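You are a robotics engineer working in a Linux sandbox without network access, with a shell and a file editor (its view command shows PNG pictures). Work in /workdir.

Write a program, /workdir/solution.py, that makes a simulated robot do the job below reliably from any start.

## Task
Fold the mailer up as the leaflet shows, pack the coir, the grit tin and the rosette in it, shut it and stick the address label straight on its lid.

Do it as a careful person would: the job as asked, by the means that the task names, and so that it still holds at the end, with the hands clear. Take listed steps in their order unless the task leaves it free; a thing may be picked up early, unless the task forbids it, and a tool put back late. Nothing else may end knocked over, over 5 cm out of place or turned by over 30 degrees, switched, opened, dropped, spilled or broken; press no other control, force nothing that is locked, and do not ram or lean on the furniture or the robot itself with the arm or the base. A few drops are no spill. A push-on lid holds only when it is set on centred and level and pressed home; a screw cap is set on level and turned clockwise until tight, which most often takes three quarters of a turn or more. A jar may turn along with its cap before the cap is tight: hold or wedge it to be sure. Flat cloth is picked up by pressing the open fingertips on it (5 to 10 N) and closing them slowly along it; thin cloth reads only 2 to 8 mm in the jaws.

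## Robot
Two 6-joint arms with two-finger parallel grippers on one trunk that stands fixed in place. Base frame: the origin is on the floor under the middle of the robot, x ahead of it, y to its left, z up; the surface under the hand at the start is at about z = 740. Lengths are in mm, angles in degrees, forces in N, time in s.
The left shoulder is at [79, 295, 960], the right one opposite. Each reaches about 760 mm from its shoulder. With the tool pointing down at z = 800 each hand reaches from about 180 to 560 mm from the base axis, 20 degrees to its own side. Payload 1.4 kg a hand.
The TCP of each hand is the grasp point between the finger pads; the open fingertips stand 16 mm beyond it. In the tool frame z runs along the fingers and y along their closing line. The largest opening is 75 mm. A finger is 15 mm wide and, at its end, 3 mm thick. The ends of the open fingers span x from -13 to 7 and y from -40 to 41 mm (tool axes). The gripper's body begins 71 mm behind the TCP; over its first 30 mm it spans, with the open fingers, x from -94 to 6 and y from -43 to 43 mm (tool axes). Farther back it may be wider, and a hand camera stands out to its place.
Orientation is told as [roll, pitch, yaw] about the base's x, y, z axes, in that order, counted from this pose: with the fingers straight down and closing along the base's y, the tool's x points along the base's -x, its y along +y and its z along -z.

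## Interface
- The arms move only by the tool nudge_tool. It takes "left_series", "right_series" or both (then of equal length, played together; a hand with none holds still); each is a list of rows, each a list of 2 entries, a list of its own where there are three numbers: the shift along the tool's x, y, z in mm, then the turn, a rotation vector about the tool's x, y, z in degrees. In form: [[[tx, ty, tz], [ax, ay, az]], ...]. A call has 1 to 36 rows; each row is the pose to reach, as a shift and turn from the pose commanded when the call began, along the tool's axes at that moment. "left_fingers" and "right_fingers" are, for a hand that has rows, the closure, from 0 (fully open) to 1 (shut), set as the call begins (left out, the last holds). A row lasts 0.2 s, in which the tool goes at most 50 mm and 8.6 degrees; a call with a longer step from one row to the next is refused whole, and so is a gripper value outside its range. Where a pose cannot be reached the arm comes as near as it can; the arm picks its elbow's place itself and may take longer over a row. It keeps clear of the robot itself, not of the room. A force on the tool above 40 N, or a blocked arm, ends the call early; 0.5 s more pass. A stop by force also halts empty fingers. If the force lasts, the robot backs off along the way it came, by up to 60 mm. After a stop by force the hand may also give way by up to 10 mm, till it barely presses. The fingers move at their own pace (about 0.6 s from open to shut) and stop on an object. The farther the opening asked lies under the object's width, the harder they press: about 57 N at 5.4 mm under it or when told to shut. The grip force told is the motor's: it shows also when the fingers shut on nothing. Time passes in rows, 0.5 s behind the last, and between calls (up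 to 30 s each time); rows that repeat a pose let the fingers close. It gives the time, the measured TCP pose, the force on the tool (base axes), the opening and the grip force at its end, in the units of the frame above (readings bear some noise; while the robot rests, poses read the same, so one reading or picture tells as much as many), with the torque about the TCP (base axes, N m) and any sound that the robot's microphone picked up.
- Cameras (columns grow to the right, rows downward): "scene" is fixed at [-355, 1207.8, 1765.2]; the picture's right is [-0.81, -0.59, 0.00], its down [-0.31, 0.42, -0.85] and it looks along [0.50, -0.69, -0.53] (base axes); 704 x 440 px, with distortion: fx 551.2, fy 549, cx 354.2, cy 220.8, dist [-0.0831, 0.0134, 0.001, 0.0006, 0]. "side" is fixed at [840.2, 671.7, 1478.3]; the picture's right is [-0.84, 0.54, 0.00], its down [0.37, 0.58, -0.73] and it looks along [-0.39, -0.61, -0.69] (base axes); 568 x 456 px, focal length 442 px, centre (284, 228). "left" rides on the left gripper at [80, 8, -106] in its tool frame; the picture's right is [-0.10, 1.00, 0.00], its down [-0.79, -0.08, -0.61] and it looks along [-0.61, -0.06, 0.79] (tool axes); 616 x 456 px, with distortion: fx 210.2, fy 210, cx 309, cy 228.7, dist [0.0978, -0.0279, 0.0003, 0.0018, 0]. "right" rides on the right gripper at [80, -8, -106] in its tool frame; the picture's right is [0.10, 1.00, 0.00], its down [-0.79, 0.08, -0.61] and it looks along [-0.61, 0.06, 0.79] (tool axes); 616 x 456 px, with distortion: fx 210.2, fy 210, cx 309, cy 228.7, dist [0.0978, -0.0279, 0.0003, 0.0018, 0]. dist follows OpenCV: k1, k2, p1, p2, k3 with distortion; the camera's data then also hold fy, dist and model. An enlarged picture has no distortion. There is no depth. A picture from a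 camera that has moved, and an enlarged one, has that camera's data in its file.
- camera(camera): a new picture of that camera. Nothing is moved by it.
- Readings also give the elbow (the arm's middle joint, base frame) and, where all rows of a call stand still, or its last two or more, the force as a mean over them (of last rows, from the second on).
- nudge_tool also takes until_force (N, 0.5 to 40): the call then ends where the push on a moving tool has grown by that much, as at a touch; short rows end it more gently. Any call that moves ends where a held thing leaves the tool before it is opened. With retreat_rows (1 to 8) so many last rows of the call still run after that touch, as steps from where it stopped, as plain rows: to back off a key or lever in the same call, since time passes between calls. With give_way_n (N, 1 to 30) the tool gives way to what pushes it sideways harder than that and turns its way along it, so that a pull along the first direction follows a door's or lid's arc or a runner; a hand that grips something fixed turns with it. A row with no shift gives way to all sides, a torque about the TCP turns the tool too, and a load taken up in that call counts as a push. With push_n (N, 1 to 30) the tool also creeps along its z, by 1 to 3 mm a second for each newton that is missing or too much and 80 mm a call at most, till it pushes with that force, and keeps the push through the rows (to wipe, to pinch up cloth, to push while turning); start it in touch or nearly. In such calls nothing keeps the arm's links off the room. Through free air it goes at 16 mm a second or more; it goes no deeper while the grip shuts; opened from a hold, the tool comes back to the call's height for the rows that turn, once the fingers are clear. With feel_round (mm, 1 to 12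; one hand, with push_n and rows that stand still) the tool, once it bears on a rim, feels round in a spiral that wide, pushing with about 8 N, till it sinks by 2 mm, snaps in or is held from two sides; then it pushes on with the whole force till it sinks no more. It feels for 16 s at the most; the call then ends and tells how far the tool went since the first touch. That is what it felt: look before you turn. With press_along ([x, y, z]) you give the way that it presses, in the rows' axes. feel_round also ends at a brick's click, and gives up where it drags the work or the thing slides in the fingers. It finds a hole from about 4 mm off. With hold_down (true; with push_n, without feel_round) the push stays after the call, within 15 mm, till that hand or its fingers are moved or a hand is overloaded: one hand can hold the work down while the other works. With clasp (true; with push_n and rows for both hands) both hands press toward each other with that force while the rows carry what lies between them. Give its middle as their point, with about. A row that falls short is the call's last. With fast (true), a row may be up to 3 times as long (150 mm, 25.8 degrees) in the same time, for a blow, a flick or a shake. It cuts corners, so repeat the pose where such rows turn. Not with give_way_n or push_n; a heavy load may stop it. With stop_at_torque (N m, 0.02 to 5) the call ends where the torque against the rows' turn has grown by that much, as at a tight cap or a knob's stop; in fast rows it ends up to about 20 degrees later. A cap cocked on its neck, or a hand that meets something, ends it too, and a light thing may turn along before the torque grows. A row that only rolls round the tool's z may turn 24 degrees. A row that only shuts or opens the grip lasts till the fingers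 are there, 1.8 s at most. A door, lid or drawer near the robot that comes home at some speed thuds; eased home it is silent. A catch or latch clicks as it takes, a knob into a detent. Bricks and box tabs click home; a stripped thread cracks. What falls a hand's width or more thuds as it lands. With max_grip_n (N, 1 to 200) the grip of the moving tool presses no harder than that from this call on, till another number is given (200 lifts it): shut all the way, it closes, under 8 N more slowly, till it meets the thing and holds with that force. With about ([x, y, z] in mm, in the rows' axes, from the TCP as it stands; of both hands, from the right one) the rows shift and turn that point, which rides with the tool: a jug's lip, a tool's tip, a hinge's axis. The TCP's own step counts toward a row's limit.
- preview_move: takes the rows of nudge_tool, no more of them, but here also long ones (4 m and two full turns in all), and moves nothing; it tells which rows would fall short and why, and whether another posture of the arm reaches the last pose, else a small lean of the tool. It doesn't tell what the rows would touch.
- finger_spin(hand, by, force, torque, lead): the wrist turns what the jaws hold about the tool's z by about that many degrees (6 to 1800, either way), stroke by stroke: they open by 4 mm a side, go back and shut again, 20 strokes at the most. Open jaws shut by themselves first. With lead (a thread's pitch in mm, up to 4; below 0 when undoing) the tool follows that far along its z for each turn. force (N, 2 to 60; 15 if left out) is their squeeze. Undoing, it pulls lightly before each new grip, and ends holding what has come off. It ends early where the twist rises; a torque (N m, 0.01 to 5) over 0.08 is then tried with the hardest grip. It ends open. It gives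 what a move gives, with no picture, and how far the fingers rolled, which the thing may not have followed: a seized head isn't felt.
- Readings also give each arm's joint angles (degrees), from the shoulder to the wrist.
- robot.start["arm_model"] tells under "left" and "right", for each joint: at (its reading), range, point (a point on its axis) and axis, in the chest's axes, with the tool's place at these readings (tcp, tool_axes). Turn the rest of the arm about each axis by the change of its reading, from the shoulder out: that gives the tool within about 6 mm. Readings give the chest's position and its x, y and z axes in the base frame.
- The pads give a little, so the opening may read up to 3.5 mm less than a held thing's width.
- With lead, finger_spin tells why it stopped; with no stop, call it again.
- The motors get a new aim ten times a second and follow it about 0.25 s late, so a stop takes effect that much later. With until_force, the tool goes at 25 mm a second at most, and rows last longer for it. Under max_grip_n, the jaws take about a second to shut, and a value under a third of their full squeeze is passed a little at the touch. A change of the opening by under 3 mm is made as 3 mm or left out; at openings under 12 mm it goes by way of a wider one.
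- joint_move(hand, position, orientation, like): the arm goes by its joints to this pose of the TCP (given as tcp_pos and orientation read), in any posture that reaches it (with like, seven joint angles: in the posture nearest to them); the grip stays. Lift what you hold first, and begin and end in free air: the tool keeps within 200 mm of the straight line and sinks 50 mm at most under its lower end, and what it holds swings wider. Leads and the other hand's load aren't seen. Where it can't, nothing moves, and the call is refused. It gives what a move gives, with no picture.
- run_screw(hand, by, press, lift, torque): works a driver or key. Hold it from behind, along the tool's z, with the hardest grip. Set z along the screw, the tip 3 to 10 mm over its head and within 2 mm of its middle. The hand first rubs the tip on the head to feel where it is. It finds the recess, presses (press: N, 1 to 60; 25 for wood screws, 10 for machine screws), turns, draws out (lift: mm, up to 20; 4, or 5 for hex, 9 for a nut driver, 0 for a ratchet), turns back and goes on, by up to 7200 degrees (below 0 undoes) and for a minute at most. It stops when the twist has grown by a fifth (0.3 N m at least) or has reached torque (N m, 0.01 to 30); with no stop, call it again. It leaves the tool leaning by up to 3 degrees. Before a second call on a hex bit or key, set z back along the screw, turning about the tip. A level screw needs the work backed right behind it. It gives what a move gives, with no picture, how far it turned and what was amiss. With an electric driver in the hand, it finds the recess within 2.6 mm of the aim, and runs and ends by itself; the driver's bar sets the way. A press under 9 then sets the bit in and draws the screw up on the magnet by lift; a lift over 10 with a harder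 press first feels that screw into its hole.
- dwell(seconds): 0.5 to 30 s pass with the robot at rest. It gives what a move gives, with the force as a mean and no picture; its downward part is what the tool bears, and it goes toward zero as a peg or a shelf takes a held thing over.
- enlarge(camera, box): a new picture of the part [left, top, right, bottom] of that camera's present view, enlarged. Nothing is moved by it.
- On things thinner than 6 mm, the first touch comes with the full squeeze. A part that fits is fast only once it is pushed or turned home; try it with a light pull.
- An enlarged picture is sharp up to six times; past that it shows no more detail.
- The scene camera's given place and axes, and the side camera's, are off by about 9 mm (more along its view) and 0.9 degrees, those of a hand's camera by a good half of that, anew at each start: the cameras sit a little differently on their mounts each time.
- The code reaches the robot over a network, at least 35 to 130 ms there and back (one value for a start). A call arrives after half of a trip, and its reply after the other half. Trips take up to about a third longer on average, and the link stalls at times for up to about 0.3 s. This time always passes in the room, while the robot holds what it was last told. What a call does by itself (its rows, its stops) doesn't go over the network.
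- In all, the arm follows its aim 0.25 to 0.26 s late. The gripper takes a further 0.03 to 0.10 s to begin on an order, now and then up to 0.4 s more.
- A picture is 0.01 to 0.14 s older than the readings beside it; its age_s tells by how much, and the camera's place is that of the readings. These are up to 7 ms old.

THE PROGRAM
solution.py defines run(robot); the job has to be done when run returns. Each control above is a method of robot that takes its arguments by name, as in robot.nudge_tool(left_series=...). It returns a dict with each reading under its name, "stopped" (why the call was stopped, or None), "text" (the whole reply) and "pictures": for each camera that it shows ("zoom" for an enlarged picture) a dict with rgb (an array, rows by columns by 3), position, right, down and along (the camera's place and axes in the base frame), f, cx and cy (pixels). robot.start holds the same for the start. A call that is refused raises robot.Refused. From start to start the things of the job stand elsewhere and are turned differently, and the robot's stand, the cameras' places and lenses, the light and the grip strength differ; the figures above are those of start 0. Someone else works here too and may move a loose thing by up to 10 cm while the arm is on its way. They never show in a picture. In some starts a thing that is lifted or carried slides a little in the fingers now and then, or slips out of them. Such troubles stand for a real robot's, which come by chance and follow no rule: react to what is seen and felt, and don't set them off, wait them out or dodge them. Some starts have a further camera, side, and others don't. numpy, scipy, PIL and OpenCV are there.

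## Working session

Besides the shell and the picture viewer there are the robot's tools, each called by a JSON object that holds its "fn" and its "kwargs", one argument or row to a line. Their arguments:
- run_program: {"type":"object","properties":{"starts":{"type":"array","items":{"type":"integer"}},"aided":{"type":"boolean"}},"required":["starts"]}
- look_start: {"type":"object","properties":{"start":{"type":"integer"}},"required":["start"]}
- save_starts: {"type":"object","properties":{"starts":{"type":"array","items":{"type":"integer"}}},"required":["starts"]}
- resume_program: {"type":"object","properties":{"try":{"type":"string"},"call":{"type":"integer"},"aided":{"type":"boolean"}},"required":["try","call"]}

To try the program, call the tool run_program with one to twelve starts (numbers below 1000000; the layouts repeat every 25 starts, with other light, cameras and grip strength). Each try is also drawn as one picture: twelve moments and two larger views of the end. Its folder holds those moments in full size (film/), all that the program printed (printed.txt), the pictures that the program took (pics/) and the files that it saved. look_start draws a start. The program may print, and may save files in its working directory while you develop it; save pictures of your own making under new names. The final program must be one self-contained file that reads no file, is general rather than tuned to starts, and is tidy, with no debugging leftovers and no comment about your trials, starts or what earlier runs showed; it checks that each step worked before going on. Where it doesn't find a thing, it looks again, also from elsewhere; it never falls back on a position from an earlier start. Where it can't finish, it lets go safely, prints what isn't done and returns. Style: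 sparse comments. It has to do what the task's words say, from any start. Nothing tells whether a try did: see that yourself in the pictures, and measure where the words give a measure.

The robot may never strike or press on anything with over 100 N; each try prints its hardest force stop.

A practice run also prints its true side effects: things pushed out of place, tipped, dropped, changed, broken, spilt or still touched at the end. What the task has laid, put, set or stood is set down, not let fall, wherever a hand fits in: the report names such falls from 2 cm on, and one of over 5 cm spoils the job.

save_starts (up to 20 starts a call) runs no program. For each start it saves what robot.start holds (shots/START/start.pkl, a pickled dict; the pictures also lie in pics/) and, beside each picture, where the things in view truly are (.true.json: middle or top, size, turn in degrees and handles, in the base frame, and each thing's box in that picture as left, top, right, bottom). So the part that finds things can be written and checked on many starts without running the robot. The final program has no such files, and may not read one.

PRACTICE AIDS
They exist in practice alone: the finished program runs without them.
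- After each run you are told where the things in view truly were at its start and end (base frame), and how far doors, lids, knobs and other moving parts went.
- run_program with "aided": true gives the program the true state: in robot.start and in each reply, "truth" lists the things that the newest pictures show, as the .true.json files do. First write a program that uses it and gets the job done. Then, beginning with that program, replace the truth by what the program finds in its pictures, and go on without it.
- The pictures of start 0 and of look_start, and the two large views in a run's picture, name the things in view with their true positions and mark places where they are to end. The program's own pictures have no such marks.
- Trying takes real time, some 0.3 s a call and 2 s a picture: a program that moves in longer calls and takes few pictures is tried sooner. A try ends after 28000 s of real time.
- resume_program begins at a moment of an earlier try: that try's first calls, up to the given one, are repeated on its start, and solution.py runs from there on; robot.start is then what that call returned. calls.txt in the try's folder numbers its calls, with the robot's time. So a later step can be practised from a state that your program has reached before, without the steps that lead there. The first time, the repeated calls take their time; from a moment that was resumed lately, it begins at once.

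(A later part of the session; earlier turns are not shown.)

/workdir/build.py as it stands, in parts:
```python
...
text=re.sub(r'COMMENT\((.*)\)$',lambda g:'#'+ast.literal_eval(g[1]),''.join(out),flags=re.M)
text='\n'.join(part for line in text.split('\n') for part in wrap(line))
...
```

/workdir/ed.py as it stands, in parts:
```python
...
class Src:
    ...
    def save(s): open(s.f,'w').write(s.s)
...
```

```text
truly, at the start (base frame, mm): mailer middle [422.0, -97.0, 741.0], turned -59.0 degrees; coir middle [708.0, 210.0, 760.0], turned -103.0 degrees; mailer inside top [425.0, -95.0, 743.0], turned -59.0 degrees; grit tin middle [625.0, 229.0, 760.0], turned -103.0 degrees; rosette middle [544.0, 249.0, 766.0], turned -103.0 degrees; address label middle [450.0, -422.0, 815.0], turned -84.0 degrees; mailer front wall middle [338.0, -148.0, 741.0], turned to 0.0 degrees (shut 90.0, open 0.0); mailer left front ear middle [272.0, -38.0, 741.0], turned to -0.0 degrees (shut 90.0, open 0.0); mailer right front ear middle [405.0, -258.0, 741.0], turned to -0.0 degrees (shut 90.0, open 0.0); mailer left outer wall middle [350.0, 21.0, 741.0], turned to 0.0 degrees (shut 90.0, open 0.0); mailer left wall top middle [331.0, 53.0, 741.0], turned to 0.0 degrees (shut 90.0, open 0.0); mailer right outer wall middle [493.0, -215.0, 741.0], turned to 0.0 degrees (shut 90.0, open 0.0); mailer back wall middle [506.0, -46.0, 741.0], turned to -0.0 degrees (shut 90.0, open 0.0); mailer left inner wall middle [311.0, 85.0, 741.0], turned to 0.0 degrees (shut 90.0, open 0.0); mailer right wall top middle [513.0, -248.0, 741.0], turned to 0.0 degrees (shut 90.0, open 0.0); mailer left back ear middle [438.0, 63.0, 741.0], turned to 0.0 degrees (shut 90.0, open 0.0)
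truly, at the end (base frame, mm): mailer middle [422.0, 3.0, 741.0], turned -70.0 degrees; coir middle [433.0, -34.0, 754.0], turned -160.0 degrees; mailer inside top [426.0, 4.0, 743.0], turned -70.0 degrees; grit tin middle [419.0, 15.0, 754.0], turned -129.0 degrees; rosette middle [400.0, 62.0, 760.0], turned -84.0 degrees; address label middle [423.0, 3.0, 810.0], turned -69.0 degrees; mailer left wall top middle [389.0, 97.0, 811.0], turned to 85.3 degrees (shut 90.0, open 0.0); mailer right wall top middle [456.0, -92.0, 811.0], turned to 88.5 degrees (shut 90.0, open 0.0); mailer left front ear middle [355.0, 85.0, 775.0], turned to 89.6 degrees (shut 90.0, open 0.0); mailer right front ear middle [422.0, -103.0, 775.0], turned to 89.6 degrees (shut 90.0, open 0.0); mailer left outer wall middle [388.0, 100.0, 776.0], turned to 89.6 degrees (shut 90.0, open 0.0); mailer left lid wing middle [392.0, 90.0, 782.0], turned to 89.2 degrees (shut 90.0, open 0.0); mailer left inner wall middle [390.0, 94.0, 777.0], turned to 94.1 degrees (shut 90.0, open 0.0); mailer right outer wall middle [457.0, -95.0, 776.0], turned to 89.6 degrees (shut 90.0, open 0.0); mailer right lid wing middle [454.0, -84.0, 782.0], turned to 89.2 degrees (shut 90.0, open 0.0); mailer left back ear middle [421.0, 109.0, 774.0], turned to 89.6 degrees (shut 90.0, open 0.0)
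truly, parts that move: mailer front wall turns from 90 (shut) to 0 (open) degrees: 0 at the start, 0 to 91.3 on the way, 89.3 at the end; mailer left front ear turns from 90 (shut) to 0 (open) degrees: -0 at the start, -0 to 172 on the way, 89.6 at the end; mailer right front ear turns from 90 (shut) to 0 (open) degrees: -0 at the start, -0.3 to 172 on the way, 89.6 at the end; mailer left outer wall turns from 90 (shut) to 0 (open) degrees: 0 at the start, 0 to 90.4 on the way, 89.6 at the end; mailer left wall top turns from 90 (shut) to 0 (open) degrees: 0 at the start, 0 to 90.7 on the way, 85.3 at the end; mailer right outer wall turns from 90 (shut) to 0 (open) degrees: 0 at the start, -0.3 to 90.4 on the way, 89.6 at the end; mailer back wall turns from 90 (shut) to 0 (open) degrees: -0 at the start, -0.1 to 162.4 on the way, 91 at the end; mailer left inner wall turns from 90 (shut) to 0 (open) degrees: 0 at the start, -0.1 to 111.3 on the way, 94.1 at the end

start 1025: the program ran to its end; ended at 1385 s after 820 calls; force stops 0; side effects: none; picture: runs/185_start1025/film.png
truly, at the start (base frame, mm): mailer middle [409.0, 52.0, 741.0], turned -87.0 degrees; coir middle [541.0, 293.0, 760.0], turned 160.0 degrees; mailer inside top [413.0, 53.0, 743.0], turned -87.0 degrees; grit tin middle [570.0, 373.0, 760.0], turned 160.0 degrees; rosette middle [600.0, 451.0, 766.0], turned 160.0 degrees; address label middle [496.0, -267.0, 815.0], turned -108.0 degrees; label feeder middle [532.0, -278.0, 777.0], turned -108.0 degrees; mailer right inner wall middle [421.0, -160.0, 741.0], turned to 0.0 degrees (shut 90.0, open 0.0); mailer right wall top middle [419.0, -123.0, 741.0], turned to 0.0 degrees (shut 90.0, open 0.0); mailer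 right front ear middle [320.0, -82.0, 741.0], turned to -0.0 degrees (shut 90.0, open 0.0); mailer left inner wall middle [398.0, 265.0, 741.0], turned to 0.0 degrees (shut 90.0, open 0.0); mailer right outer wall middle [417.0, -85.0, 741.0], turned to 0.0 degrees (shut 90.0, open 0.0); mailer left wall top middle [400.0, 228.0, 741.0], turned to 0.0 degrees (shut 90.0, open 0.0); mailer left front ear middle [305.0, 175.0, 741.0], turned to -0.0 degrees (shut 90.0, open 0.0); mailer left outer wall middle [402.0, 190.0, 741.0], turned to 0.0 degrees (shut 90.0, open 0.0); mailer right back ear middle [514.0, -71.0, 741.0], turned to 0.0 degrees (shut 90.0, open 0.0)
truly, at the end (base frame, mm): mailer middle [426.0, -27.0, 741.0], turned -73.0 degrees; coir middle [438.0, -83.0, 754.0], turned 108.0 degrees; mailer inside top [430.0, -26.0, 743.0], turned -73.0 degrees; grit tin middle [425.0, -14.0, 754.0], turned 149.0 degrees; rosette middle [402.0, 39.0, 760.0], turned 88.0 degrees; address label middle [424.0, -24.0, 810.0], turned -72.0 degrees; mailer left wall top middle [397.0, 68.0, 811.0], turned to 86.5 degrees (shut 90.0, open 0.0); mailer right wall top middle [456.0, -123.0, 811.0], turned to 79.7 degrees (shut 90.0, open 0.0); mailer left front ear middle [363.0, 58.0, 775.0], turned to 89.6 degrees (shut 90.0, open 0.0); mailer right front ear middle [422.0, -134.0, 775.0], turned to 89.6 degrees (shut 90.0, open 0.0); mailer left outer wall middle [396.0, 71.0, 776.0], turned to 89.6 degrees (shut 90.0, open 0.0); mailer left lid wing middle [399.0, 61.0, 782.0], turned to 89.2 degrees (shut 90.0, open 0.0); mailer left inner wall middle [398.0, 65.0, 777.0], turned to 92.9 degrees (shut 90.0, open 0.0); label feeder middle [532.0, -278.0, 777.0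], turned -108.0 degrees; mailer right outer wall middle [457.0, -126.0, 776.0], turned to 89.7 degrees (shut 90.0, open 0.0); mailer right lid wing middle [454.0, -116.0, 782.0], turned to 89.2 degrees (shut 90.0, open 0.0)
truly, parts that move: mailer right inner wall turns from 90 (shut) to 0 (open) degrees: 0 at the start, -0.1 to 110.5 on the way, 99.7 at the end; mailer right wall top turns from 90 (shut) to 0 (open) degrees: 0 at the start, 0 to 86.1 on the way, 79.7 at the end; mailer right front ear turns from 90 (shut) to 0 (open) degrees: -0 at the start, -0 to 165 on the way, 89.6 at the end; mailer left inner wall turns from 90 (shut) to 0 (open) degrees: 0 at the start, -0.7 to 110.7 on the way, 92.9 at the end; mailer right outer wall turns from 90 (shut) to 0 (open) degrees: 0 at the start, -0.1 to 90.4 on the way, 89.7 at the end; mailer left wall top turns from 90 (shut) to 0 (open) degrees: 0 at the start, -0.6 to 98.6 on the way, 86.5 at the end; mailer left front ear turns from 90 (shut) to 0 (open) degrees: -0 at the start, -0.1 to 172 on the way, 89.6 at the end; mailer left outer wall turns from 90 (shut) to 0 (open) degrees: 0 at the start, -0.2 to 90.4 on the way, 89.6 at the end

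start 1026: the program ran to its end; ended at 1017 s after 575 calls; force stops 0; side effects: none; picture: runs/185_start1026/film.png
truly, at the start (base frame, mm): mailer middle [318.0, 11.0, 741.0], turned -90.0 degrees; coir middle [345.0, 336.0, 760.0], turned 78.0 degrees; mailer inside top [322.0, 11.0, 743.0], turned -90.0 degrees; grit tin middle [428.0, 317.0, 760.0], turned 78.0 degrees; rosette middle [509.0, 298.0, 766.0], turned 78.0 degrees; address label middle [383.0, -396.0, 815.0], turned -59.0 degrees; goods board middle [428.0, 317.0, 744.0], turned 78.0 degrees; mailer left inner wall middle [318.0, 224.0, 741.0], turned to 0.0 degrees (shut 90.0, open 0.0); mailer front wall middle [219.0, 11.0, 741.0], turned to 0.0 degrees (shut 90.0, open 0.0); mailer left wall top middle [318.0, 187.0, 741.0], turned to 0.0 degrees (shut 90.0, open 0.0); mailer right front ear middle [220.0, -118.0, 741.0], turned to -0.0 degrees (shut 90.0, open 0.0); mailer right outer wall middle [317.0, -127.0, 741.0], turned to 0.0 degrees (shut 90.0, open 0.0); mailer left outer wall middle [318.0, 149.0, 741.0], turned to 0.0 degrees (shut 90.0, open 0.0); mailer left back ear middle [415.0, 139.0, 741.0], turned to 0.0 degrees (shut 90.0, open 0.0); mailer right wall top middle [317.0, -165.0, 741.0], turned to 0.0 degrees (shut 90.0, open 0.0); mailer back wall middle [416.0, 10.0, 741.0], turned to -0.0 degrees (shut 90.0, open 0.0)
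truly, at the end (base frame, mm): mailer middle [418.0, -7.0, 741.0], turned -71.0 degrees; coir middle [435.0, -55.0, 754.0], turned -72.0 degrees; mailer inside top [422.0, -6.0, 743.0], turned -71.0 degrees; grit tin middle [419.0, 1.0, 754.0], turned 69.0 degrees; rosette middle [395.0, 51.0, 760.0], turned 67.0 degrees; address label middle [416.0, -5.0, 810.0], turned -70.0 degrees; mailer left wall top middle [386.0, 87.0, 811.0], turned to 81.8 degrees (shut 90.0, open 0.0); mailer right wall top middle [451.0, -102.0, 811.0], turned to 80.4 degrees (shut 90.0, open 0.0); mailer right front ear middle [417.0, -114.0, 775.0], turned to 89.6 degrees (shut 90.0, open 0.0); mailer left front ear middle [352.0, 76.0, 775.0], turned to 89.6 degrees (shut 90.0, open 0.0); mailer left outer wall middle [385.0, 91.0, 776.0], turned to 89.7 degrees (shut 90.0, open 0.0); mailer left lid wing middle [389.0, 80.0, 782.0], turned to 89.2 degrees (shut 90.0, open 0.0); mailer left inner wall middle [387.0, 84.0, 777.0], turned to 97.5 degrees (shut 90.0, open 0.0); mailer right outer wall middle [452.0, -105.0, 776.0], turned to 89.7 degrees (shut 90.0, open 0.0); mailer right lid wing middle [449.0, -95.0, 782.0], turned to 89.2 degrees (shut 90.0, open 0.0); mailer right inner wall middle [450.0, -99.0, 778.0], turned to 98.9 degrees (shut 90.0, open 0.0)
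truly, parts that move: mailer left inner wall turns from 90 (shut) to 0 (open) degrees: 0 at the start, -2 to 102.1 on the way, 97.5 at the end; mailer front wall turns from 90 (shut) to 0 (open) degrees: 0 at the start, 0 to 90.5 on the way, 89.3 at the end; mailer left wall top turns from 90 (shut) to 0 (open) degrees: 0 at the start, -2 to 98.3 on the way, 81.8 at the end; mailer right front ear turns from 90 (shut) to 0 (open) degrees: -0 at the start, -1.5 to 166.6 on the way, 89.6 at the end; mailer right outer wall turns from 90 (shut) to 0 (open) degrees: 0 at the start, 0 to 90.6 on the way, 89.7 at the end; mailer left outer wall turns from 90 (shut) to 0 (open) degrees: 0 at the start, -0.3 to 90.4 on the way, 89.7 at the end; mailer left back ear turns from 90 (shut) to 0 (open) degrees: 0 at the start, -78.8 to 172 on the way, 89.6 at the end; mailer right wall top turns from 90 (shut) to 0 (open) degrees: 0 at the start, 0 to 88.9 on the way, 80.4 at the end

start 1027: the program ran to its end; ended at 1059 s after 634 calls; force stops 4, the hardest at 51 N; side effects: none; picture: runs/185_start1027/film.png
truly, at the start (base frame, mm): mailer middle [303.0, 32.0, 741.0], turned -75.0 degrees; coir middle [327.0, 424.0, 760.0], turned 38.0 degrees; mailer inside top [307.0, 33.0, 743.0], turned -75.0 degrees; grit tin middle [380.0, 358.0, 760.0], turned 38.0 degrees; rosette middle [431.0, 291.0, 766.0], turned 38.0 degrees; address label middle [353.0, -352.0, 815.0], turned -96.0 degrees; mailer front wall middle [208.0, 6.0, 741.0], turned to 0.0 degrees (shut 90.0, open 0.0); mailer right front ear middle [242.0, -118.0, 741.0], turned to -0.0 degrees (shut 90.0, open 0.0); mailer right outer wall middle [338.0, -102.0, 741.0],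 turned to 0.0 degrees (shut 90.0, open 0.0); mailer left wall top middle [258.0, 202.0, 741.0], turned to 0.0 degrees (shut 90.0, open 0.0); mailer left inner wall middle [248.0, 238.0, 741.0], turned to 0.0 degrees (shut 90.0, open 0.0); mailer left back ear middle [364.0, 181.0, 741.0], turned to 0.0 degrees (shut 90.0, open 0.0); mailer left outer wall middle [268.0, 165.0, 741.0], turned to 0.0 degrees (shut 90.0, open 0.0); mailer right wall top middle [348.0, -138.0, 741.0], turned to 0.0 degrees (shut 90.0, open 0.0); mailer back wall middle [398.0, 57.0, 741.0], turned to -0.0 degrees (shut 90.0, open 0.0); goods board middle [380.0, 358.0, 744.0], turned 38.0 degrees
truly, at the end (base frame, mm): mailer middle [401.0, -7.0, 741.0], turned -80.0 degrees; coir middle [404.0, -64.0, 754.0], turned -81.0 degrees; mailer inside top [405.0, -7.0, 743.0], turned -80.0 degrees; grit tin middle [396.0, -1.0, 754.0], turned 4.0 degrees; rosette middle [386.0, 45.0, 760.0], turned 21.0 degrees; address label middle [397.0, -5.0, 810.0], turned -79.0 degrees; mailer right wall top middle [418.0, -106.0, 811.0], turned to 77.2 degrees (shut 90.0, open 0.0); mailer left wall top middle [383.0, 91.0, 811.0], turned to 81.3 degrees (shut 90.0, open 0.0); mailer right front ear middle [383.0, -112.0, 775.0], turned to 89.6 degrees (shut 90.0, open 0.0); mailer left outer wall middle [383.0, 95.0, 776.0], turned to 89.7 degrees (shut 90.0, open 0.0); label feeder middle [390.0, -356.0, 777.0], turned -95.0 degrees; mailer right outer wall middle [419.0, -109.0, 776.0], turned to 89.7 degrees (shut 90.0, open 0.0); mailer right lid wing middle [417.0, -98.0, 782.0], turned to 89.2 degrees (shut 90.0, open 0.0); mailer left lid wing middle [385.0, 84.0, 782.0], turned to 89.2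 degrees (shut 90.0, open 0.0); mailer right inner wall middle [417.0, -102.0, 778.0], turned to 102.1 degrees (shut 90.0, open 0.0); mailer left inner wall middle [384.0, 88.0, 778.0], turned to 98.1 degrees (shut 90.0, open 0.0)
truly, parts that move: mailer front wall turns from 90 (shut) to 0 (open) degrees: 0 at the start, 0 to 90.9 on the way, 89.3 at the end; mailer right front ear turns from 90 (shut) to 0 (open) degrees: -0 at the start, -0 to 172 on the way, 89.6 at the end; mailer right outer wall turns from 90 (shut) to 0 (open) degrees: 0 at the start, -1.1 to 90.5 on the way, 89.7 at the end; mailer left wall top turns from 90 (shut) to 0 (open) degrees: 0 at the start, -0.2 to 99.2 on the way, 81.3 at the end; mailer left inner wall turns from 90 (shut) to 0 (open) degrees: 0 at the start, -0.4 to 110.5 on the way, 98.1 at the end; mailer left back ear turns from 90 (shut) to 0 (open) degrees: 0 at the start, -78.8 to 172 on the way, 89.6 at the end; mailer left outer wall turns from 90 (shut) to 0 (open) degrees: 0 at the start, -0.2 to 90.4 on the way, 89.7 at the end; mailer right wall top turns from 90 (shut) to 0 (open) degrees: 0 at the start, 0 to 81.6 on the way, 77.2 at the end

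start 1028: the program ran to its end; ended at 1115 s after 647 calls; force stops 0; side effects: none; picture: runs/185_start1028/film.png
truly, at the start (base frame, mm): mailer middle [357.0, 59.0, 741.0], turned -109.0 degrees; coir middle [546.0, 377.0, 760.0], turned -99.0 degrees; mailer inside top [361.0, 58.0, 743.0], turned -109.0 degrees; grit tin middle [462.0, 390.0, 760.0], turned -99.0 degrees; rosette middle [380.0, 404.0, 766.0], turned -99.0 degrees; address label middle [417.0, -331.0, 815.0], turned -70.0 degrees; mailer right front ear middle [223.0, -31.0, 741.0], turned to -0.0 degrees (shut 90.0, open 0.0); mailer front wall middle [264.0, 91.0, 741.0], turned to 0.0 degrees (shut 90.0, open 0.0); mailer right outer wall middle [312.0, -71.0, 741.0], turned to 0.0 degrees (shut 90.0, open 0.0); mailer right wall top middle [300.0, -107.0, 741.0], turned to 0.0 degrees (shut 90.0, open 0.0); mailer left front ear middle [307.0, 213.0, 741.0], turned to -0.0 degrees (shut 90.0, open 0.0); mailer right inner wall middle [288.0, -142.0, 741.0], turned to 0.0 degrees (shut 90.0, open 0.0); mailer right back ear middle [407.0, -94.0, 741.0], turned to 0.0 degrees (shut 90.0, open 0.0); mailer back wall middle [450.0, 27.0, 741.0], turned to -0.0 degrees (shut 90.0, open 0.0); mailer left inner wall middle [426.0, 261.0, 741.0], turned to 0.0 degrees (shut 90.0, open 0.0); mailer left wall top middle [414.0, 226.0, 741.0], turned to 0.0 degrees (shut 90.0, open 0.0)
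truly, at the end (base frame, mm): mailer middle [412.0, -4.0, 741.0], turned -69.0 degrees; coir middle [422.0, -52.0, 754.0], turned 108.0 degrees; mailer inside top [415.0, -3.0, 743.0], turned -69.0 degrees; grit tin middle [406.0, 4.0, 754.0], turned -135.0 degrees; rosette middle [390.0, 53.0, 760.0], turned -122.0 degrees; address label middle [411.0, -5.0, 810.0], turned -69.0 degrees; mailer left wall top middle [376.0, 89.0, 811.0], turned to 84.9 degrees (shut 90.0, open 0.0); mailer right wall top middle [448.0, -98.0, 811.0], turned to 79.8 degrees (shut 90.0, open 0.0); label feeder middle [452.0, -318.0, 777.0], turned -70.0 degrees; mailer right front ear middle [414.0, -111.0, 775.0], turned to 89.6 degrees (shut 90.0, open 0.0); mailer left outer wall middle [374.0, 92.0, 776.0], turned to 89.6 degrees (shut 90.0, open 0.0); mailer left front ear middle [342.0, 76.0, 775.0], turned to 89.6 degrees (shut 90.0, open 0.0); mailer left lid wing middle [379.0, 82.0, 782.0], turned to 89.2 degrees (shut 90.0, open 0.0); mailer left inner wall middle [377.0, 86.0, 777.0], turned to 94.4 degrees (shut 90.0, open 0.0); mailer left back ear middle [408.0, 101.0, 774.0], turned to 89.6 degrees (shut 90.0, open 0.0); mailer right outer wall middle [449.0, -101.0, 776.0], turned to 89.7 degrees (shut 90.0, open 0.0)
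truly, parts that move: mailer right front ear turns from 90 (shut) to 0 (open) degrees: -0 at the start, -1.5 to 163 on the way, 89.6 at the end; mailer front wall turns from 90 (shut) to 0 (open) degrees: 0 at the start, 0 to 90.3 on the way, 89.3 at the end; mailer right outer wall turns from 90 (shut) to 0 (open) degrees: 0 at the start, 0 to 90.4 on the way, 89.7 at the end; mailer right wall top turns from 90 (shut) to 0 (open) degrees: 0 at the start, 0 to 83.4 on the way, 79.8 at the end; mailer left front ear turns from 90 (shut) to 0 (open) degrees: -0 at the start, -0 to 172 on the way, 89.6 at the end; mailer right inner wall turns from 90 (shut) to 0 (open) degrees: 0 at the start, 0 to 111 on the way, 99.5 at the end; mailer right back ear turns from 90 (shut) to 0 (open) degrees: 0 at the start, -78.5 to 172 on the way, 89.6 at the end; mailer back wall turns from 90 (shut) to 0 (open) degrees: -0 at the start, -0.1 to 162.5 on the way, 91 at the end

start 1030: the program ran to its end; ended at 1026 s after 597 calls; force stops 0; side effects: parcel goods was pushed out of place; picture: runs/185_start1030/film.png
truly, at the start (base frame, mm): mailer middle [341.0, -81.0, 741.0], turned -101.0 degrees; coir middle [320.0, 235.0, 760.0], turned -179.0 degrees; mailer inside top [345.0, -82.0, 743.0], turned -101.0 degrees; grit tin middle [318.0, 320.0, 760.0], turned -179.0 degrees; rosette middle [318.0, 403.0, 766.0], turned -179.0 degrees; address label middle [375.0, -444.0, 815.0], turned -119.0 degrees; mailer front wall middle [245.0, -63.0, 741.0], turned to 0.0 degrees (shut 90.0, open 0.0); mailer left front ear middle [270.0, 63.0, 741.0], turned to -0.0 degrees (shut 90.0, open 0.0); mailer right front ear middle [222.0, -190.0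, 741.0], turned to -0.0 degrees (shut 90.0, open 0.0); mailer left outer wall middle [367.0, 54.0, 741.0], turned to 0.0 degrees (shut 90.0, open 0.0); mailer right outer wall middle [316.0, -217.0, 741.0], turned to 0.0 degrees (shut 90.0, open 0.0); mailer back wall middle [438.0, -100.0, 741.0], turned to -0.0 degrees (shut 90.0, open 0.0); mailer left inner wall middle [381.0, 128.0, 741.0], turned to 0.0 degrees (shut 90.0, open 0.0); mailer left wall top middle [374.0, 91.0, 741.0], turned to 0.0 degrees (shut 90.0, open 0.0); mailer right wall top middle [309.0, -254.0, 741.0], turned to 0.0 degrees (shut 90.0, open 0.0); mailer left back ear middle [461.0, 27.0, 741.0], turned to 0.0 degrees (shut 90.0, open 0.0)
truly, at the end (base frame, mm): mailer middle [413.0, 38.0, 741.0], turned -79.0 degrees; coir middle [421.0, -8.0, 754.0], turned 100.0 degrees; mailer inside top [417.0, 39.0, 743.0], turned -79.0 degrees; grit tin middle [414.0, 51.0, 754.0], turned 172.0 degrees; rosette middle [400.0, 98.0, 760.0], turned 157.0 degrees; address label middle [417.0, 42.0, 810.0], turned -80.0 degrees; mailer right wall top middle [432.0, -61.0, 811.0], turned to 81.6 degrees (shut 90.0, open 0.0); mailer left wall top middle [395.0, 136.0, 812.0], turned to 73.7 degrees (shut 90.0, open 0.0); mailer right front ear middle [397.0, -67.0, 775.0], turned to 89.6 degrees (shut 90.0, open 0.0); mailer left front ear middle [360.0, 130.0, 775.0], turned to 89.6 degrees (shut 90.0, open 0.0); mailer right outer wall middle [432.0, -64.0, 776.0], turned to 89.7 degrees (shut 90.0, open 0.0); mailer left outer wall middle [394.0, 139.0, 776.0], turned to 89.8 degrees (shut 90.0, open 0.0); mailer right lid wing middle [431.0, -53.0, 782.0], turned to 89.2 degrees (shut 90.0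, open 0.0); mailer left lid wing middle [397.0, 129.0, 782.0], turned to 89.2 degrees (shut 90.0, open 0.0); mailer left inner wall middle [396.0, 133.0, 778.0], turned to 105.5 degrees (shut 90.0, open 0.0); mailer right inner wall middle [431.0, -57.0, 777.0], turned to 97.8 degrees (shut 90.0, open 0.0)
truly, parts that move: mailer front wall turns from 90 (shut) to 0 (open) degrees: 0 at the start, 0 to 91.5 on the way, 89.3 at the end; mailer left front ear turns from 90 (shut) to 0 (open) degrees: -0 at the start, -1.3 to 172 on the way, 89.6 at the end; mailer right front ear turns from 90 (shut) to 0 (open) degrees: -0 at the start, -0 to 172 on the way, 89.6 at the end; mailer left outer wall turns from 90 (shut) to 0 (open) degrees: 0 at the start, -1.6 to 90.4 on the way, 89.8 at the end; mailer right outer wall turns from 90 (shut) to 0 (open) degrees: 0 at the start, -2.9 to 90.4 on the way, 89.7 at the end; mailer back wall turns from 90 (shut) to 0 (open) degrees: -0 at the start, -0.1 to 162.7 on the way, 91 at the end; mailer left inner wall turns from 90 (shut) to 0 (open) degrees: 0 at the start, -0.1 to 111.2 on the way, 105.5 at the end; mailer left wall top turns from 90 (shut) to 0 (open) degrees: 0 at the start, 0 to 79.3 on the way, 73.7 at the end

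start 1041: the program ran to its end; ended at 1003 s after 605 calls; force stops 2, the hardest at 45 N; side effects: none; picture: runs/185_start1041/film.png
truly, at the start (base frame, mm): mailer middle [346.0, 28.0, 741.0], turned -115.0 degrees; coir middle [275.0, 333.0, 760.0], turned 115.0 degrees; mailer inside top [350.0, 27.0, 743.0], turned -115.0 degrees; grit tin middle [351.0, 370.0, 760.0], turned 115.0 degrees; rosette middle [427.0, 404.0, 766.0], turned 115.0 degrees; address label middle [423.0, -392.0, 815.0], turned -69.0 degrees; mailer right outer wall middle [289.0, -97.0, 741.0], turned to 0.0 degrees (shut 90.0, open 0.0); mailer right front ear middle [204.0, -48.0, 741.0], turned to -0.0 degrees (shut 90.0, open 0.0); goods board middle [351.0, 370.0, 744.0], turned 115.0 degrees; mailer right wall top middle [273.0, -131.0, 741.0], turned to 0.0 degrees (shut 90.0, open 0.0); mailer right inner wall middle [258.0, -165.0, 741.0], turned to 0.0 degrees (shut 90.0, open 0.0); mailer front wall middle [257.0, 69.0, 741.0], turned to 0.0 degrees (shut 90.0, open 0.0); mailer left front ear middle [311.0, 186.0, 741.0], turned to -0.0 degrees (shut 90.0, open 0.0); mailer right back ear middle [381.0, -129.0, 741.0], turned to 0.0 degrees (shut 90.0, open 0.0); mailer left inner wall middle [435.0, 222.0, 741.0], turned to 0.0 degrees (shut 90.0, open 0.0); mailer back wall middle [436.0, -13.0, 741.0], turned to -0.0 degrees (shut 90.0, open 0.0)
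truly, at the end (base frame, mm): mailer middle [421.0, 1.0, 741.0], turned -68.0 degrees; coir middle [435.0, -46.0, 754.0], turned 112.0 degrees; grit tin middle [418.0, 10.0, 754.0], turned 107.0 degrees; rosette middle [394.0, 58.0, 760.0], turned 109.0 degrees; address label middle [419.0, 3.0, 810.0], turned -67.0 degrees; mailer left wall top middle [383.0, 93.0, 811.0], turned to 81.1 degrees (shut 90.0, open 0.0); mailer right wall top middle [458.0, -92.0, 811.0], turned to 77.2 degrees (shut 90.0, open 0.0); mailer right front ear middle [425.0, -106.0, 775.0], turned to 89.6 degrees (shut 90.0, open 0.0); mailer left outer wall middle [382.0, 96.0, 776.0], turned to 89.7 degrees (shut 90.0, open 0.0); mailer left front ear middle [350.0, 80.0, 775.0], turned to 89.6 degrees (shut 90.0, open 0.0); mailer left lid wing middle [387.0, 86.0, 782.0], turned to 89.2 degrees (shut 90.0, open 0.0); mailer left inner wall middle [385.0, 90.0, 778.0], turned to 98.2 degrees (shut 90.0, open 0.0); mailer right outer wall middle [460.0, -95.0, 776.0], turned to 89.7 degrees (shut 90.0, open 0.0); mailer left back ear middle [415.0, 106.0, 774.0], turned to 89.6 degrees (shut 90.0, open 0.0); mailer right lid wing middle [456.0, -85.0, 782.0], turned to 89.2 degrees (shut 90.0, open 0.0); mailer right inner wall middle [457.0, -89.0, 778.0], turned to 102.1 degrees (shut 90.0, open 0.0)
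truly, parts that move: mailer right outer wall turns from 90 (shut) to 0 (open) degrees: 0 at the start, 0 to 90.4 on the way, 89.7 at the end; mailer right front ear turns from 90 (shut) to 0 (open) degrees: -0 at the start, -1.3 to 164.8 on the way, 89.6 at the end; mailer right wall top turns from 90 (shut) to 0 (open) degrees: 0 at the start, 0 to 80.8 on the way, 77.2 at the end; mailer right inner wall turns from 90 (shut) to 0 (open) degrees: 0 at the start, 0 to 116.3 on the way, 102.1 at the end; mailer front wall turns from 90 (shut) to 0 (open) degrees: 0 at the start, 0 to 91.1 on the way, 89.3 at the end; mailer left front ear turns from 90 (shut) to 0 (open) degrees: -0 at the start, -0 to 172 on the way, 89.6 at the end; mailer right back ear turns from 90 (shut) to 0 (open) degrees: 0 at the start, -78 to 172 on the way, 89.6 at the end; mailer left inner wall turns from 90 (shut) to 0 (open) degrees: 0 at the start, -0.1 to 109.9 on the way, 98.2 at the end

start 1042: the program ran to its end; ended at 979 s after 565 calls; force stops 1, the hardest at 40 N; side effects: none; picture: runs/185_start1042/film.png
truly, at the start (base frame, mm): mailer middle [335.0, -7.0, 741.0], turned -113.0 degrees; coir middle [224.0, 290.0, 760.0], turned 103.0 degrees; mailer inside top [339.0, -9.0, 743.0], turned -113.0 degrees; grit tin middle [307.0, 308.0, 760.0], turned 103.0 degrees; rosette middle [389.0, 325.0, 766.0], turned 103.0 degrees; address label middle [401.0, -362.0, 815.0], turned -119.0 degrees; mailer right outer wall middle [282.0, -134.0, 741.0], turned to 0.0 degrees (shut 90.0, open 0.0); mailer front wall middle [245.0, 31.0, 741.0], turned to 0.0 degrees (shut 90.0, open 0.0); mailer right front ear middle [196.0, -88.0, 741.0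], turned to -0.0 degrees (shut 90.0, open 0.0); mailer right wall top middle [267.0, -169.0, 741.0], turned to 0.0 degrees (shut 90.0, open 0.0); mailer back wall middle [426.0, -45.0, 741.0], turned to -0.0 degrees (shut 90.0, open 0.0); mailer right back ear middle [375.0, -164.0, 741.0], turned to 0.0 degrees (shut 90.0, open 0.0); goods board middle [307.0, 308.0, 744.0], turned 103.0 degrees; mailer right inner wall middle [253.0, -204.0, 741.0], turned to 0.0 degrees (shut 90.0, open 0.0); mailer left front ear middle [296.0, 149.0, 741.0], turned to -0.0 degrees (shut 90.0, open 0.0); mailer left inner wall middle [418.0, 189.0, 741.0], turned to 0.0 degrees (shut 90.0, open 0.0)
truly, at the end (base frame, mm): mailer middle [419.0, 7.0, 741.0], turned -73.0 degrees; coir middle [436.0, -43.0, 754.0], turned 116.0 degrees; grit tin middle [423.0, 16.0, 754.0], turned 103.0 degrees; rosette middle [405.0, 67.0, 760.0], turned 88.0 degrees; address label middle [417.0, 8.0, 810.0], turned -74.0 degrees; mailer left wall top middle [390.0, 103.0, 811.0], turned to 78.4 degrees (shut 90.0, open 0.0); mailer right wall top middle [447.0, -89.0, 811.0], turned to 81.3 degrees (shut 90.0, open 0.0); mailer right front ear middle [413.0, -99.0, 775.0], turned to 89.6 degrees (shut 90.0, open 0.0); mailer left front ear middle [356.0, 93.0, 775.0], turned to 89.6 degrees (shut 90.0, open 0.0); mailer left outer wall middle [389.0, 106.0, 776.0], turned to 89.7 degrees (shut 90.0, open 0.0); mailer right outer wall middle [448.0, -92.0, 776.0], turned to 89.7 degrees (shut 90.0, open 0.0); mailer left lid wing middle [393.0, 95.0, 782.0], turned to 89.2 degrees (shut 90.0, open 0.0); mailer left inner wall middle [391.0, 99.0, 778.0], turned to 100.9 degrees (shut 90.0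, open 0.0); mailer right lid wing middle [445.0, -82.0, 782.0], turned to 89.2 degrees (shut 90.0, open 0.0); mailer right inner wall middle [446.0, -86.0, 778.0], turned to 98.0 degrees (shut 90.0, open 0.0); goods board middle [307.0, 309.0, 744.0], turned 103.0 degrees
truly, parts that move: mailer right outer wall turns from 90 (shut) to 0 (open) degrees: 0 at the start, -0.1 to 90.4 on the way, 89.7 at the end; mailer front wall turns from 90 (shut) to 0 (open) degrees: 0 at the start, 0 to 93.2 on the way, 89.3 at the end; mailer right front ear turns from 90 (shut) to 0 (open) degrees: -0 at the start, -0 to 172 on the way, 89.6 at the end; mailer right wall top turns from 90 (shut) to 0 (open) degrees: 0 at the start, -0.7 to 98.8 on the way, 81.3 at the end; mailer back wall turns from 90 (shut) to 0 (open) degrees: -0 at the start, -0.3 to 162.2 on the way, 91 at the end; mailer right back ear turns from 90 (shut) to 0 (open) degrees: 0 at the start, -77.2 to 172 on the way, 89.6 at the end; mailer right inner wall turns from 90 (shut) to 0 (open) degrees: 0 at the start, -0.6 to 103 on the way, 98 at the end; mailer left front ear turns from 90 (shut) to 0 (open) degrees: -0 at the start, -0 to 172 on the way, 89.6 at the end

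start 1043: the program ran to its end; ended at 1021 s after 617 calls; force stops 0; side effects: none; picture: runs/185_start1043/film.png
truly, at the start (base frame, mm): mailer middle [304.0, 53.0, 741.0], turned -106.0 degrees; coir middle [231.0, 365.0, 760.0], turned 97.0 degrees; mailer inside top [308.0, 52.0, 743.0], turned -106.0 degrees; grit tin middle [315.0, 376.0, 760.0], turned 97.0 degrees; rosette middle [398.0, 384.0, 766.0], turned 97.0 degrees; address label middle [375.0, -330.0, 815.0], turned -64.0 degrees; goods board middle [315.0, 376.0, 744.0], turned 97.0 degrees; mailer right outer wall middle [265.0, -79.0, 741.0], turned to 0.0 degrees (shut 90.0, open 0.0); mailer front wall middle [210.0, 81.0, 741.0], turned to 0.0 degrees (shut 90.0, open 0.0); mailer right front ear middle [174.0, -43.0, 741.0], turned to -0.0 degrees (shut 90.0, open 0.0); mailer right wall top middle [254.0, -115.0, 741.0], turned to 0.0 degrees (shut 90.0, open 0.0); mailer back wall middle [399.0, 25.0, 741.0], turned to -0.0 degrees (shut 90.0, open 0.0); mailer right back ear middle [361.0, -98.0, 741.0], turned to 0.0 degrees (shut 90.0, open 0.0); mailer left inner wall middle [364.0, 258.0, 741.0], turned to 0.0 degrees (shut 90.0, open 0.0); mailer right inner wall middle [244.0, -151.0, 741.0], turned to 0.0 degrees (shut 90.0, open 0.0); mailer left wall top middle [354.0, 222.0, 741.0], turned to 0.0 degrees (shut 90.0, open 0.0)
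truly, at the end (base frame, mm): mailer middle [403.0, 9.0, 741.0], turned -65.0 degrees; coir middle [425.0, -37.0, 754.0], turned 116.0 degrees; grit tin middle [400.0, 22.0, 754.0], turned 92.0 degrees; rosette middle [375.0, 62.0, 760.0], turned 89.0 degrees; address label middle [401.0, 8.0, 811.0], turned -65.0 degrees; mailer left wall top middle [360.0, 100.0, 811.0], turned to 80.8 degrees (shut 90.0, open 0.0); label feeder middle [408.0, -313.0, 777.0], turned -64.0 degrees; mailer right wall top middle [445.0, -82.0, 811.0], turned to 86.6 degrees (shut 90.0, open 0.0); mailer left outer wall middle [359.0, 103.0, 776.0], turned to 89.7 degrees (shut 90.0, open 0.0); mailer right front ear middle [413.0, -97.0, 775.0], turned to 89.6 degrees (shut 90.0, open 0.0); mailer left front ear middle [328.0, 85.0, 775.0], turned to 89.6 degrees (shut 90.0, open 0.0); mailer left lid wing middle [364.0, 93.0, 782.0], turned to 89.2 degrees (shut 90.0, open 0.0); mailer left inner wall middle [362.0, 96.0, 778.0], turned to 98.5 degrees (shut 90.0, open 0.0); mailer left back ear middle [391.0, 114.0, 774.0], turned to 89.6 degrees (shut 90.0, open 0.0); mailer right outer wall middle [447.0, -85.0, 776.0], turned to 89.6 degrees (shut 90.0, open 0.0); mailer right lid wing middle [442.0, -74.0, 782.0], turned to 89.2 degrees (shut 90.0, open 0.0)
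truly, parts that move: mailer right outer wall turns from 90 (shut) to 0 (open) degrees: 0 at the start, 0 to 90.4 on the way, 89.6 at the end; mailer front wall turns from 90 (shut) to 0 (open) degrees: 0 at the start, 0 to 90.5 on the way, 89.3 at the end; mailer right front ear turns from 90 (shut) to 0 (open) degrees: -0 at the start, -1.5 to 166.1 on the way, 89.6 at the end; mailer right wall top turns from 90 (shut) to 0 (open) degrees: 0 at the start, 0 to 90.5 on the way, 86.6 at the end; mailer back wall turns from 90 (shut) to 0 (open) degrees: -0 at the start, -0.1 to 162.6 on the way, 91 at the end; mailer right back ear turns from 90 (shut) to 0 (open) degrees: 0 at the start, -78.4 to 172 on the way, 89.6 at the end; mailer left inner wall turns from 90 (shut) to 0 (open) degrees: 0 at the start, -0.2 to 108.6 on the way, 98.5 at the end; mailer right inner wall turns from 90 (shut) to 0 (open) degrees: 0 at the start, 0 to 114 on the way, 92.8 at the end
```

```bash
cd /workdir; for s in 1021 1022 1023 1024 1025 1026 1027 1028 1030 1041 1042 1043; do echo "== $s: $(cat runs/185_start$s/printed.txt | tail -5 | cut -c1-300)"; done; ls runs/185_start1030 runs/185_start1030/film; cmp solution.py keep/final_185.py && echo same
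```

```text
== 1021: 
== 1022: 
== 1023: 
== 1024: 
== 1025: 
== 1026: 
== 1027: 
== 1028: 
== 1030: 
== 1041: 
== 1042: 
== 1043: 
runs/185_start1030:
calls.txt
film
film.png
pics
printed.txt
solution.py

runs/185_start1030/film:
00_0s.png
01_38s.png
02_74s.png
03_112s.png
04_165s.png
05_240s.png
06_342s.png
07_477s.png
08_653s.png
09_765s.png
10_895s.png
11_1026s.png
same
```

View /workdir/runs/185_start1030/film.png

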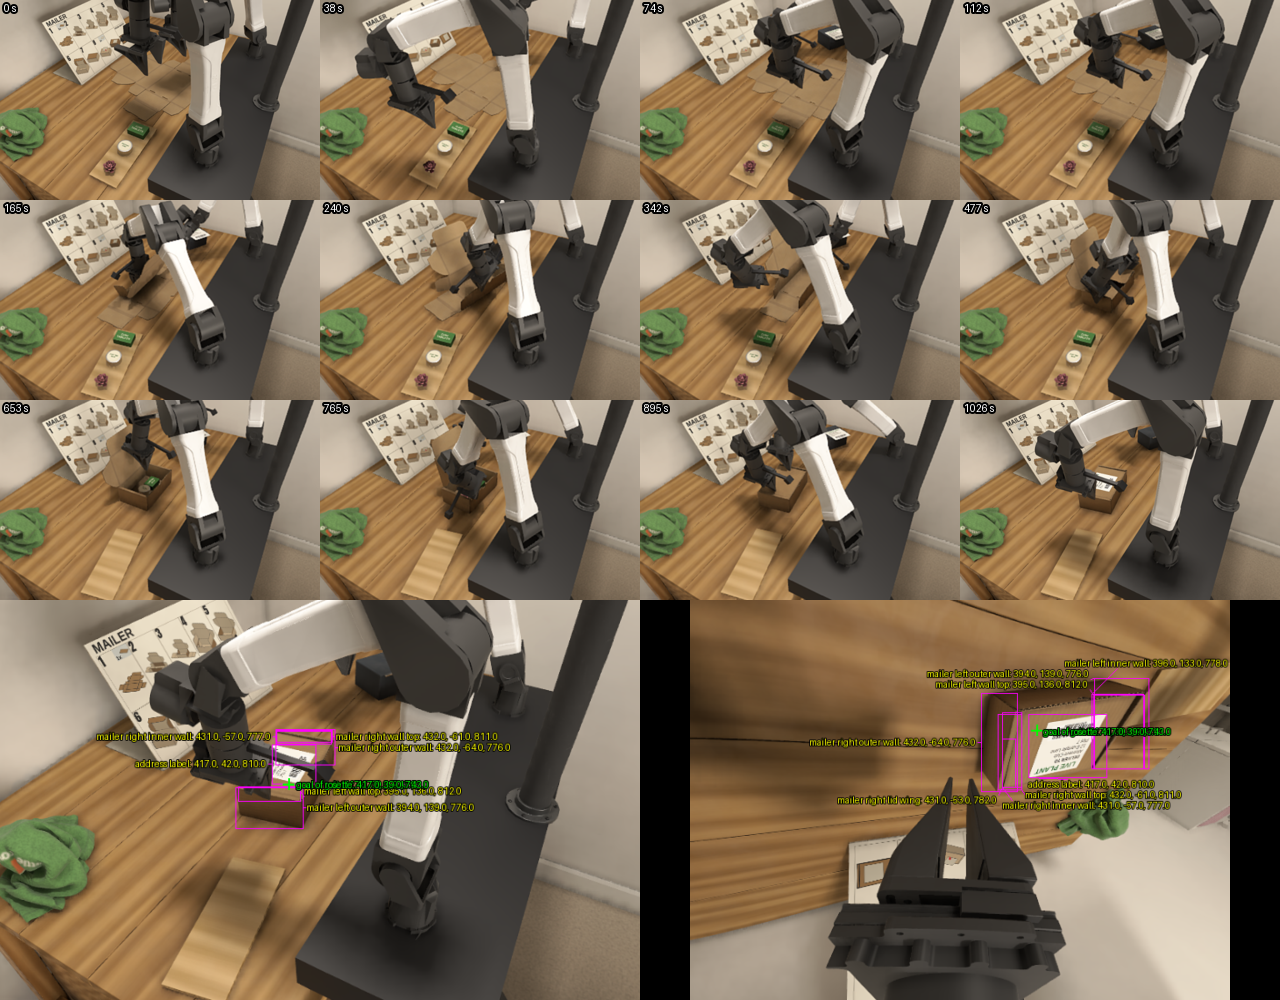

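```bash
cd /workdir && python3 - <<'E'
from PIL import Image, ImageDraw
S=[1021,1022,1023,1024,1025,1026,1027,1028,1041,1042,1043]
for k,part in enumerate((S[:6],S[6:])):
    im=Image.new('RGB',(1920,1200))
    for i,s in enumerate(part):
        a=Image.open(f'runs/185_start{s}/film.png').convert('RGB').crop((0,600,1280,1000)).resize((960,300))
        im.paste(a,((i%2)*960,(i//2)*300)); ImageDraw.Draw(im).text(((i%2)*960+4,(i//2)*300+4),str(s),fill='red')
    im.crop((0,0,1920,900)).save(f'v/end{k}.png')
E
awk '{print}' runs/185_start1030/calls.txt | sed -n 30,110p | cut -c1-170; ls runs/185_start1030/pics | head -70 | tr '\n' ' '
```

```text
30 41.4 s nudge_tool
31 41.5 s camera
32 43.2 s nudge_tool
33 43.3 s camera
34 49.6 s nudge_tool
35 49.6 s camera
36 51.9 s nudge_tool
37 53.5 s nudge_tool
38 54.7 s nudge_tool
39 56.3 s nudge_tool
40 57.5 s nudge_tool
41 59.3 s nudge_tool
42 60.7 s nudge_tool
43 62.1 s nudge_tool
44 64.5 s nudge_tool
45 64.5 s camera
46 67.9 s nudge_tool
47 67.9 s camera
48 69.6 s nudge_tool
49 70.6 s nudge_tool
50 71.7 s nudge_tool
51 72.5 s nudge_tool
52 74.2 s nudge_tool
53 75.4 s nudge_tool
54 77.4 s nudge_tool
55 78.4 s nudge_tool
56 80.0 s nudge_tool
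57 81.0 s nudge_tool
58 81.9 s nudge_tool
59 88.5 s nudge_tool
60 92.7 s nudge_tool
61 93.9 s nudge_tool
62 95.5 s nudge_tool
63 99.5 s nudge_tool
64 99.6 s camera
65 101.4 s nudge_tool
66 102.4 s nudge_tool
67 104.0 s nudge_tool
68 105.2 s nudge_tool
69 106.2 s nudge_tool
70 107.2 s nudge_tool
71 108.2 s nudge_tool
72 110.0 s nudge_tool
73 111.8 s nudge_tool
74 115.8 s nudge_tool
75 116.8 s nudge_tool
76 118.2 s nudge_tool
77 119.8 s nudge_tool
78 121.0 s nudge_tool
79 122.4 s nudge_tool
80 128.9 s nudge_tool
81 130.9 s nudge_tool
82 134.1 s nudge_tool
83 135.3 s nudge_tool
84 136.9 s nudge_tool
85 138.1 s nudge_tool
86 139.5 s nudge_tool
87 143.1 s nudge_tool
88 145.1 s nudge_tool
89 147.5 s nudge_tool
90 150.4 s nudge_tool
91 150.4 s camera
92 155.8 s nudge_tool
93 157.6 s nudge_tool
94 159.7 s nudge_tool
95 160.8 s nudge_tool
96 162.0 s nudge_tool
97 163.0 s nudge_tool
98 165.4 s nudge_tool
99 168.1 s nudge_tool
100 170.7 s nudge_tool
101 173.2 s nudge_tool
102 176.6 s nudge_tool
103 180.2 s nudge_tool
104 180.2 s camera
105 183.7 s nudge_tool
106 185.3 s nudge_tool
107 185.4 s camera
108 189.1 s nudge_tool
109 190.6 s nudge_tool
110 190.7 s camera
000_left.json 000_left.png 000_right.json 000_right.png 000_scene.json 000_scene.png 000_side.json 000_side.png 003_left.json 003_left.png 004_right.json 004_right.png 005_left.json 005_left.png 006_right.json 006_right.png 007_scene.json 007_scene.png 009_left.json 009_left.png 010_right.json 010_right.png 013_left.json 013_left.png 014_right.json 014_right.png 016_left.json 016_left.png 017_right.json 017_right.png 020_left.json 020_left.png 021_right.json 021_right.png 023_left.json 023_left.png 025_right.json 025_right.png 028_left.json 028_left.png 029_right.json 029_right.png 031_left.json 031_left.png 034_left.json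 034_left.png 036_right.json 036_right.png 039_right.json 039_right.png 042_left.json 042_left.png 054_left.json 054_left.png 057_right.json 057_right.png 079_right.json 079_right.png 112_left.json 112_left.png 128_left.json 128_left.png 131_left.json 131_left.png 135_left.json 135_left.png 150_right.json 150_right.png 155_right.json 155_right.png 
```

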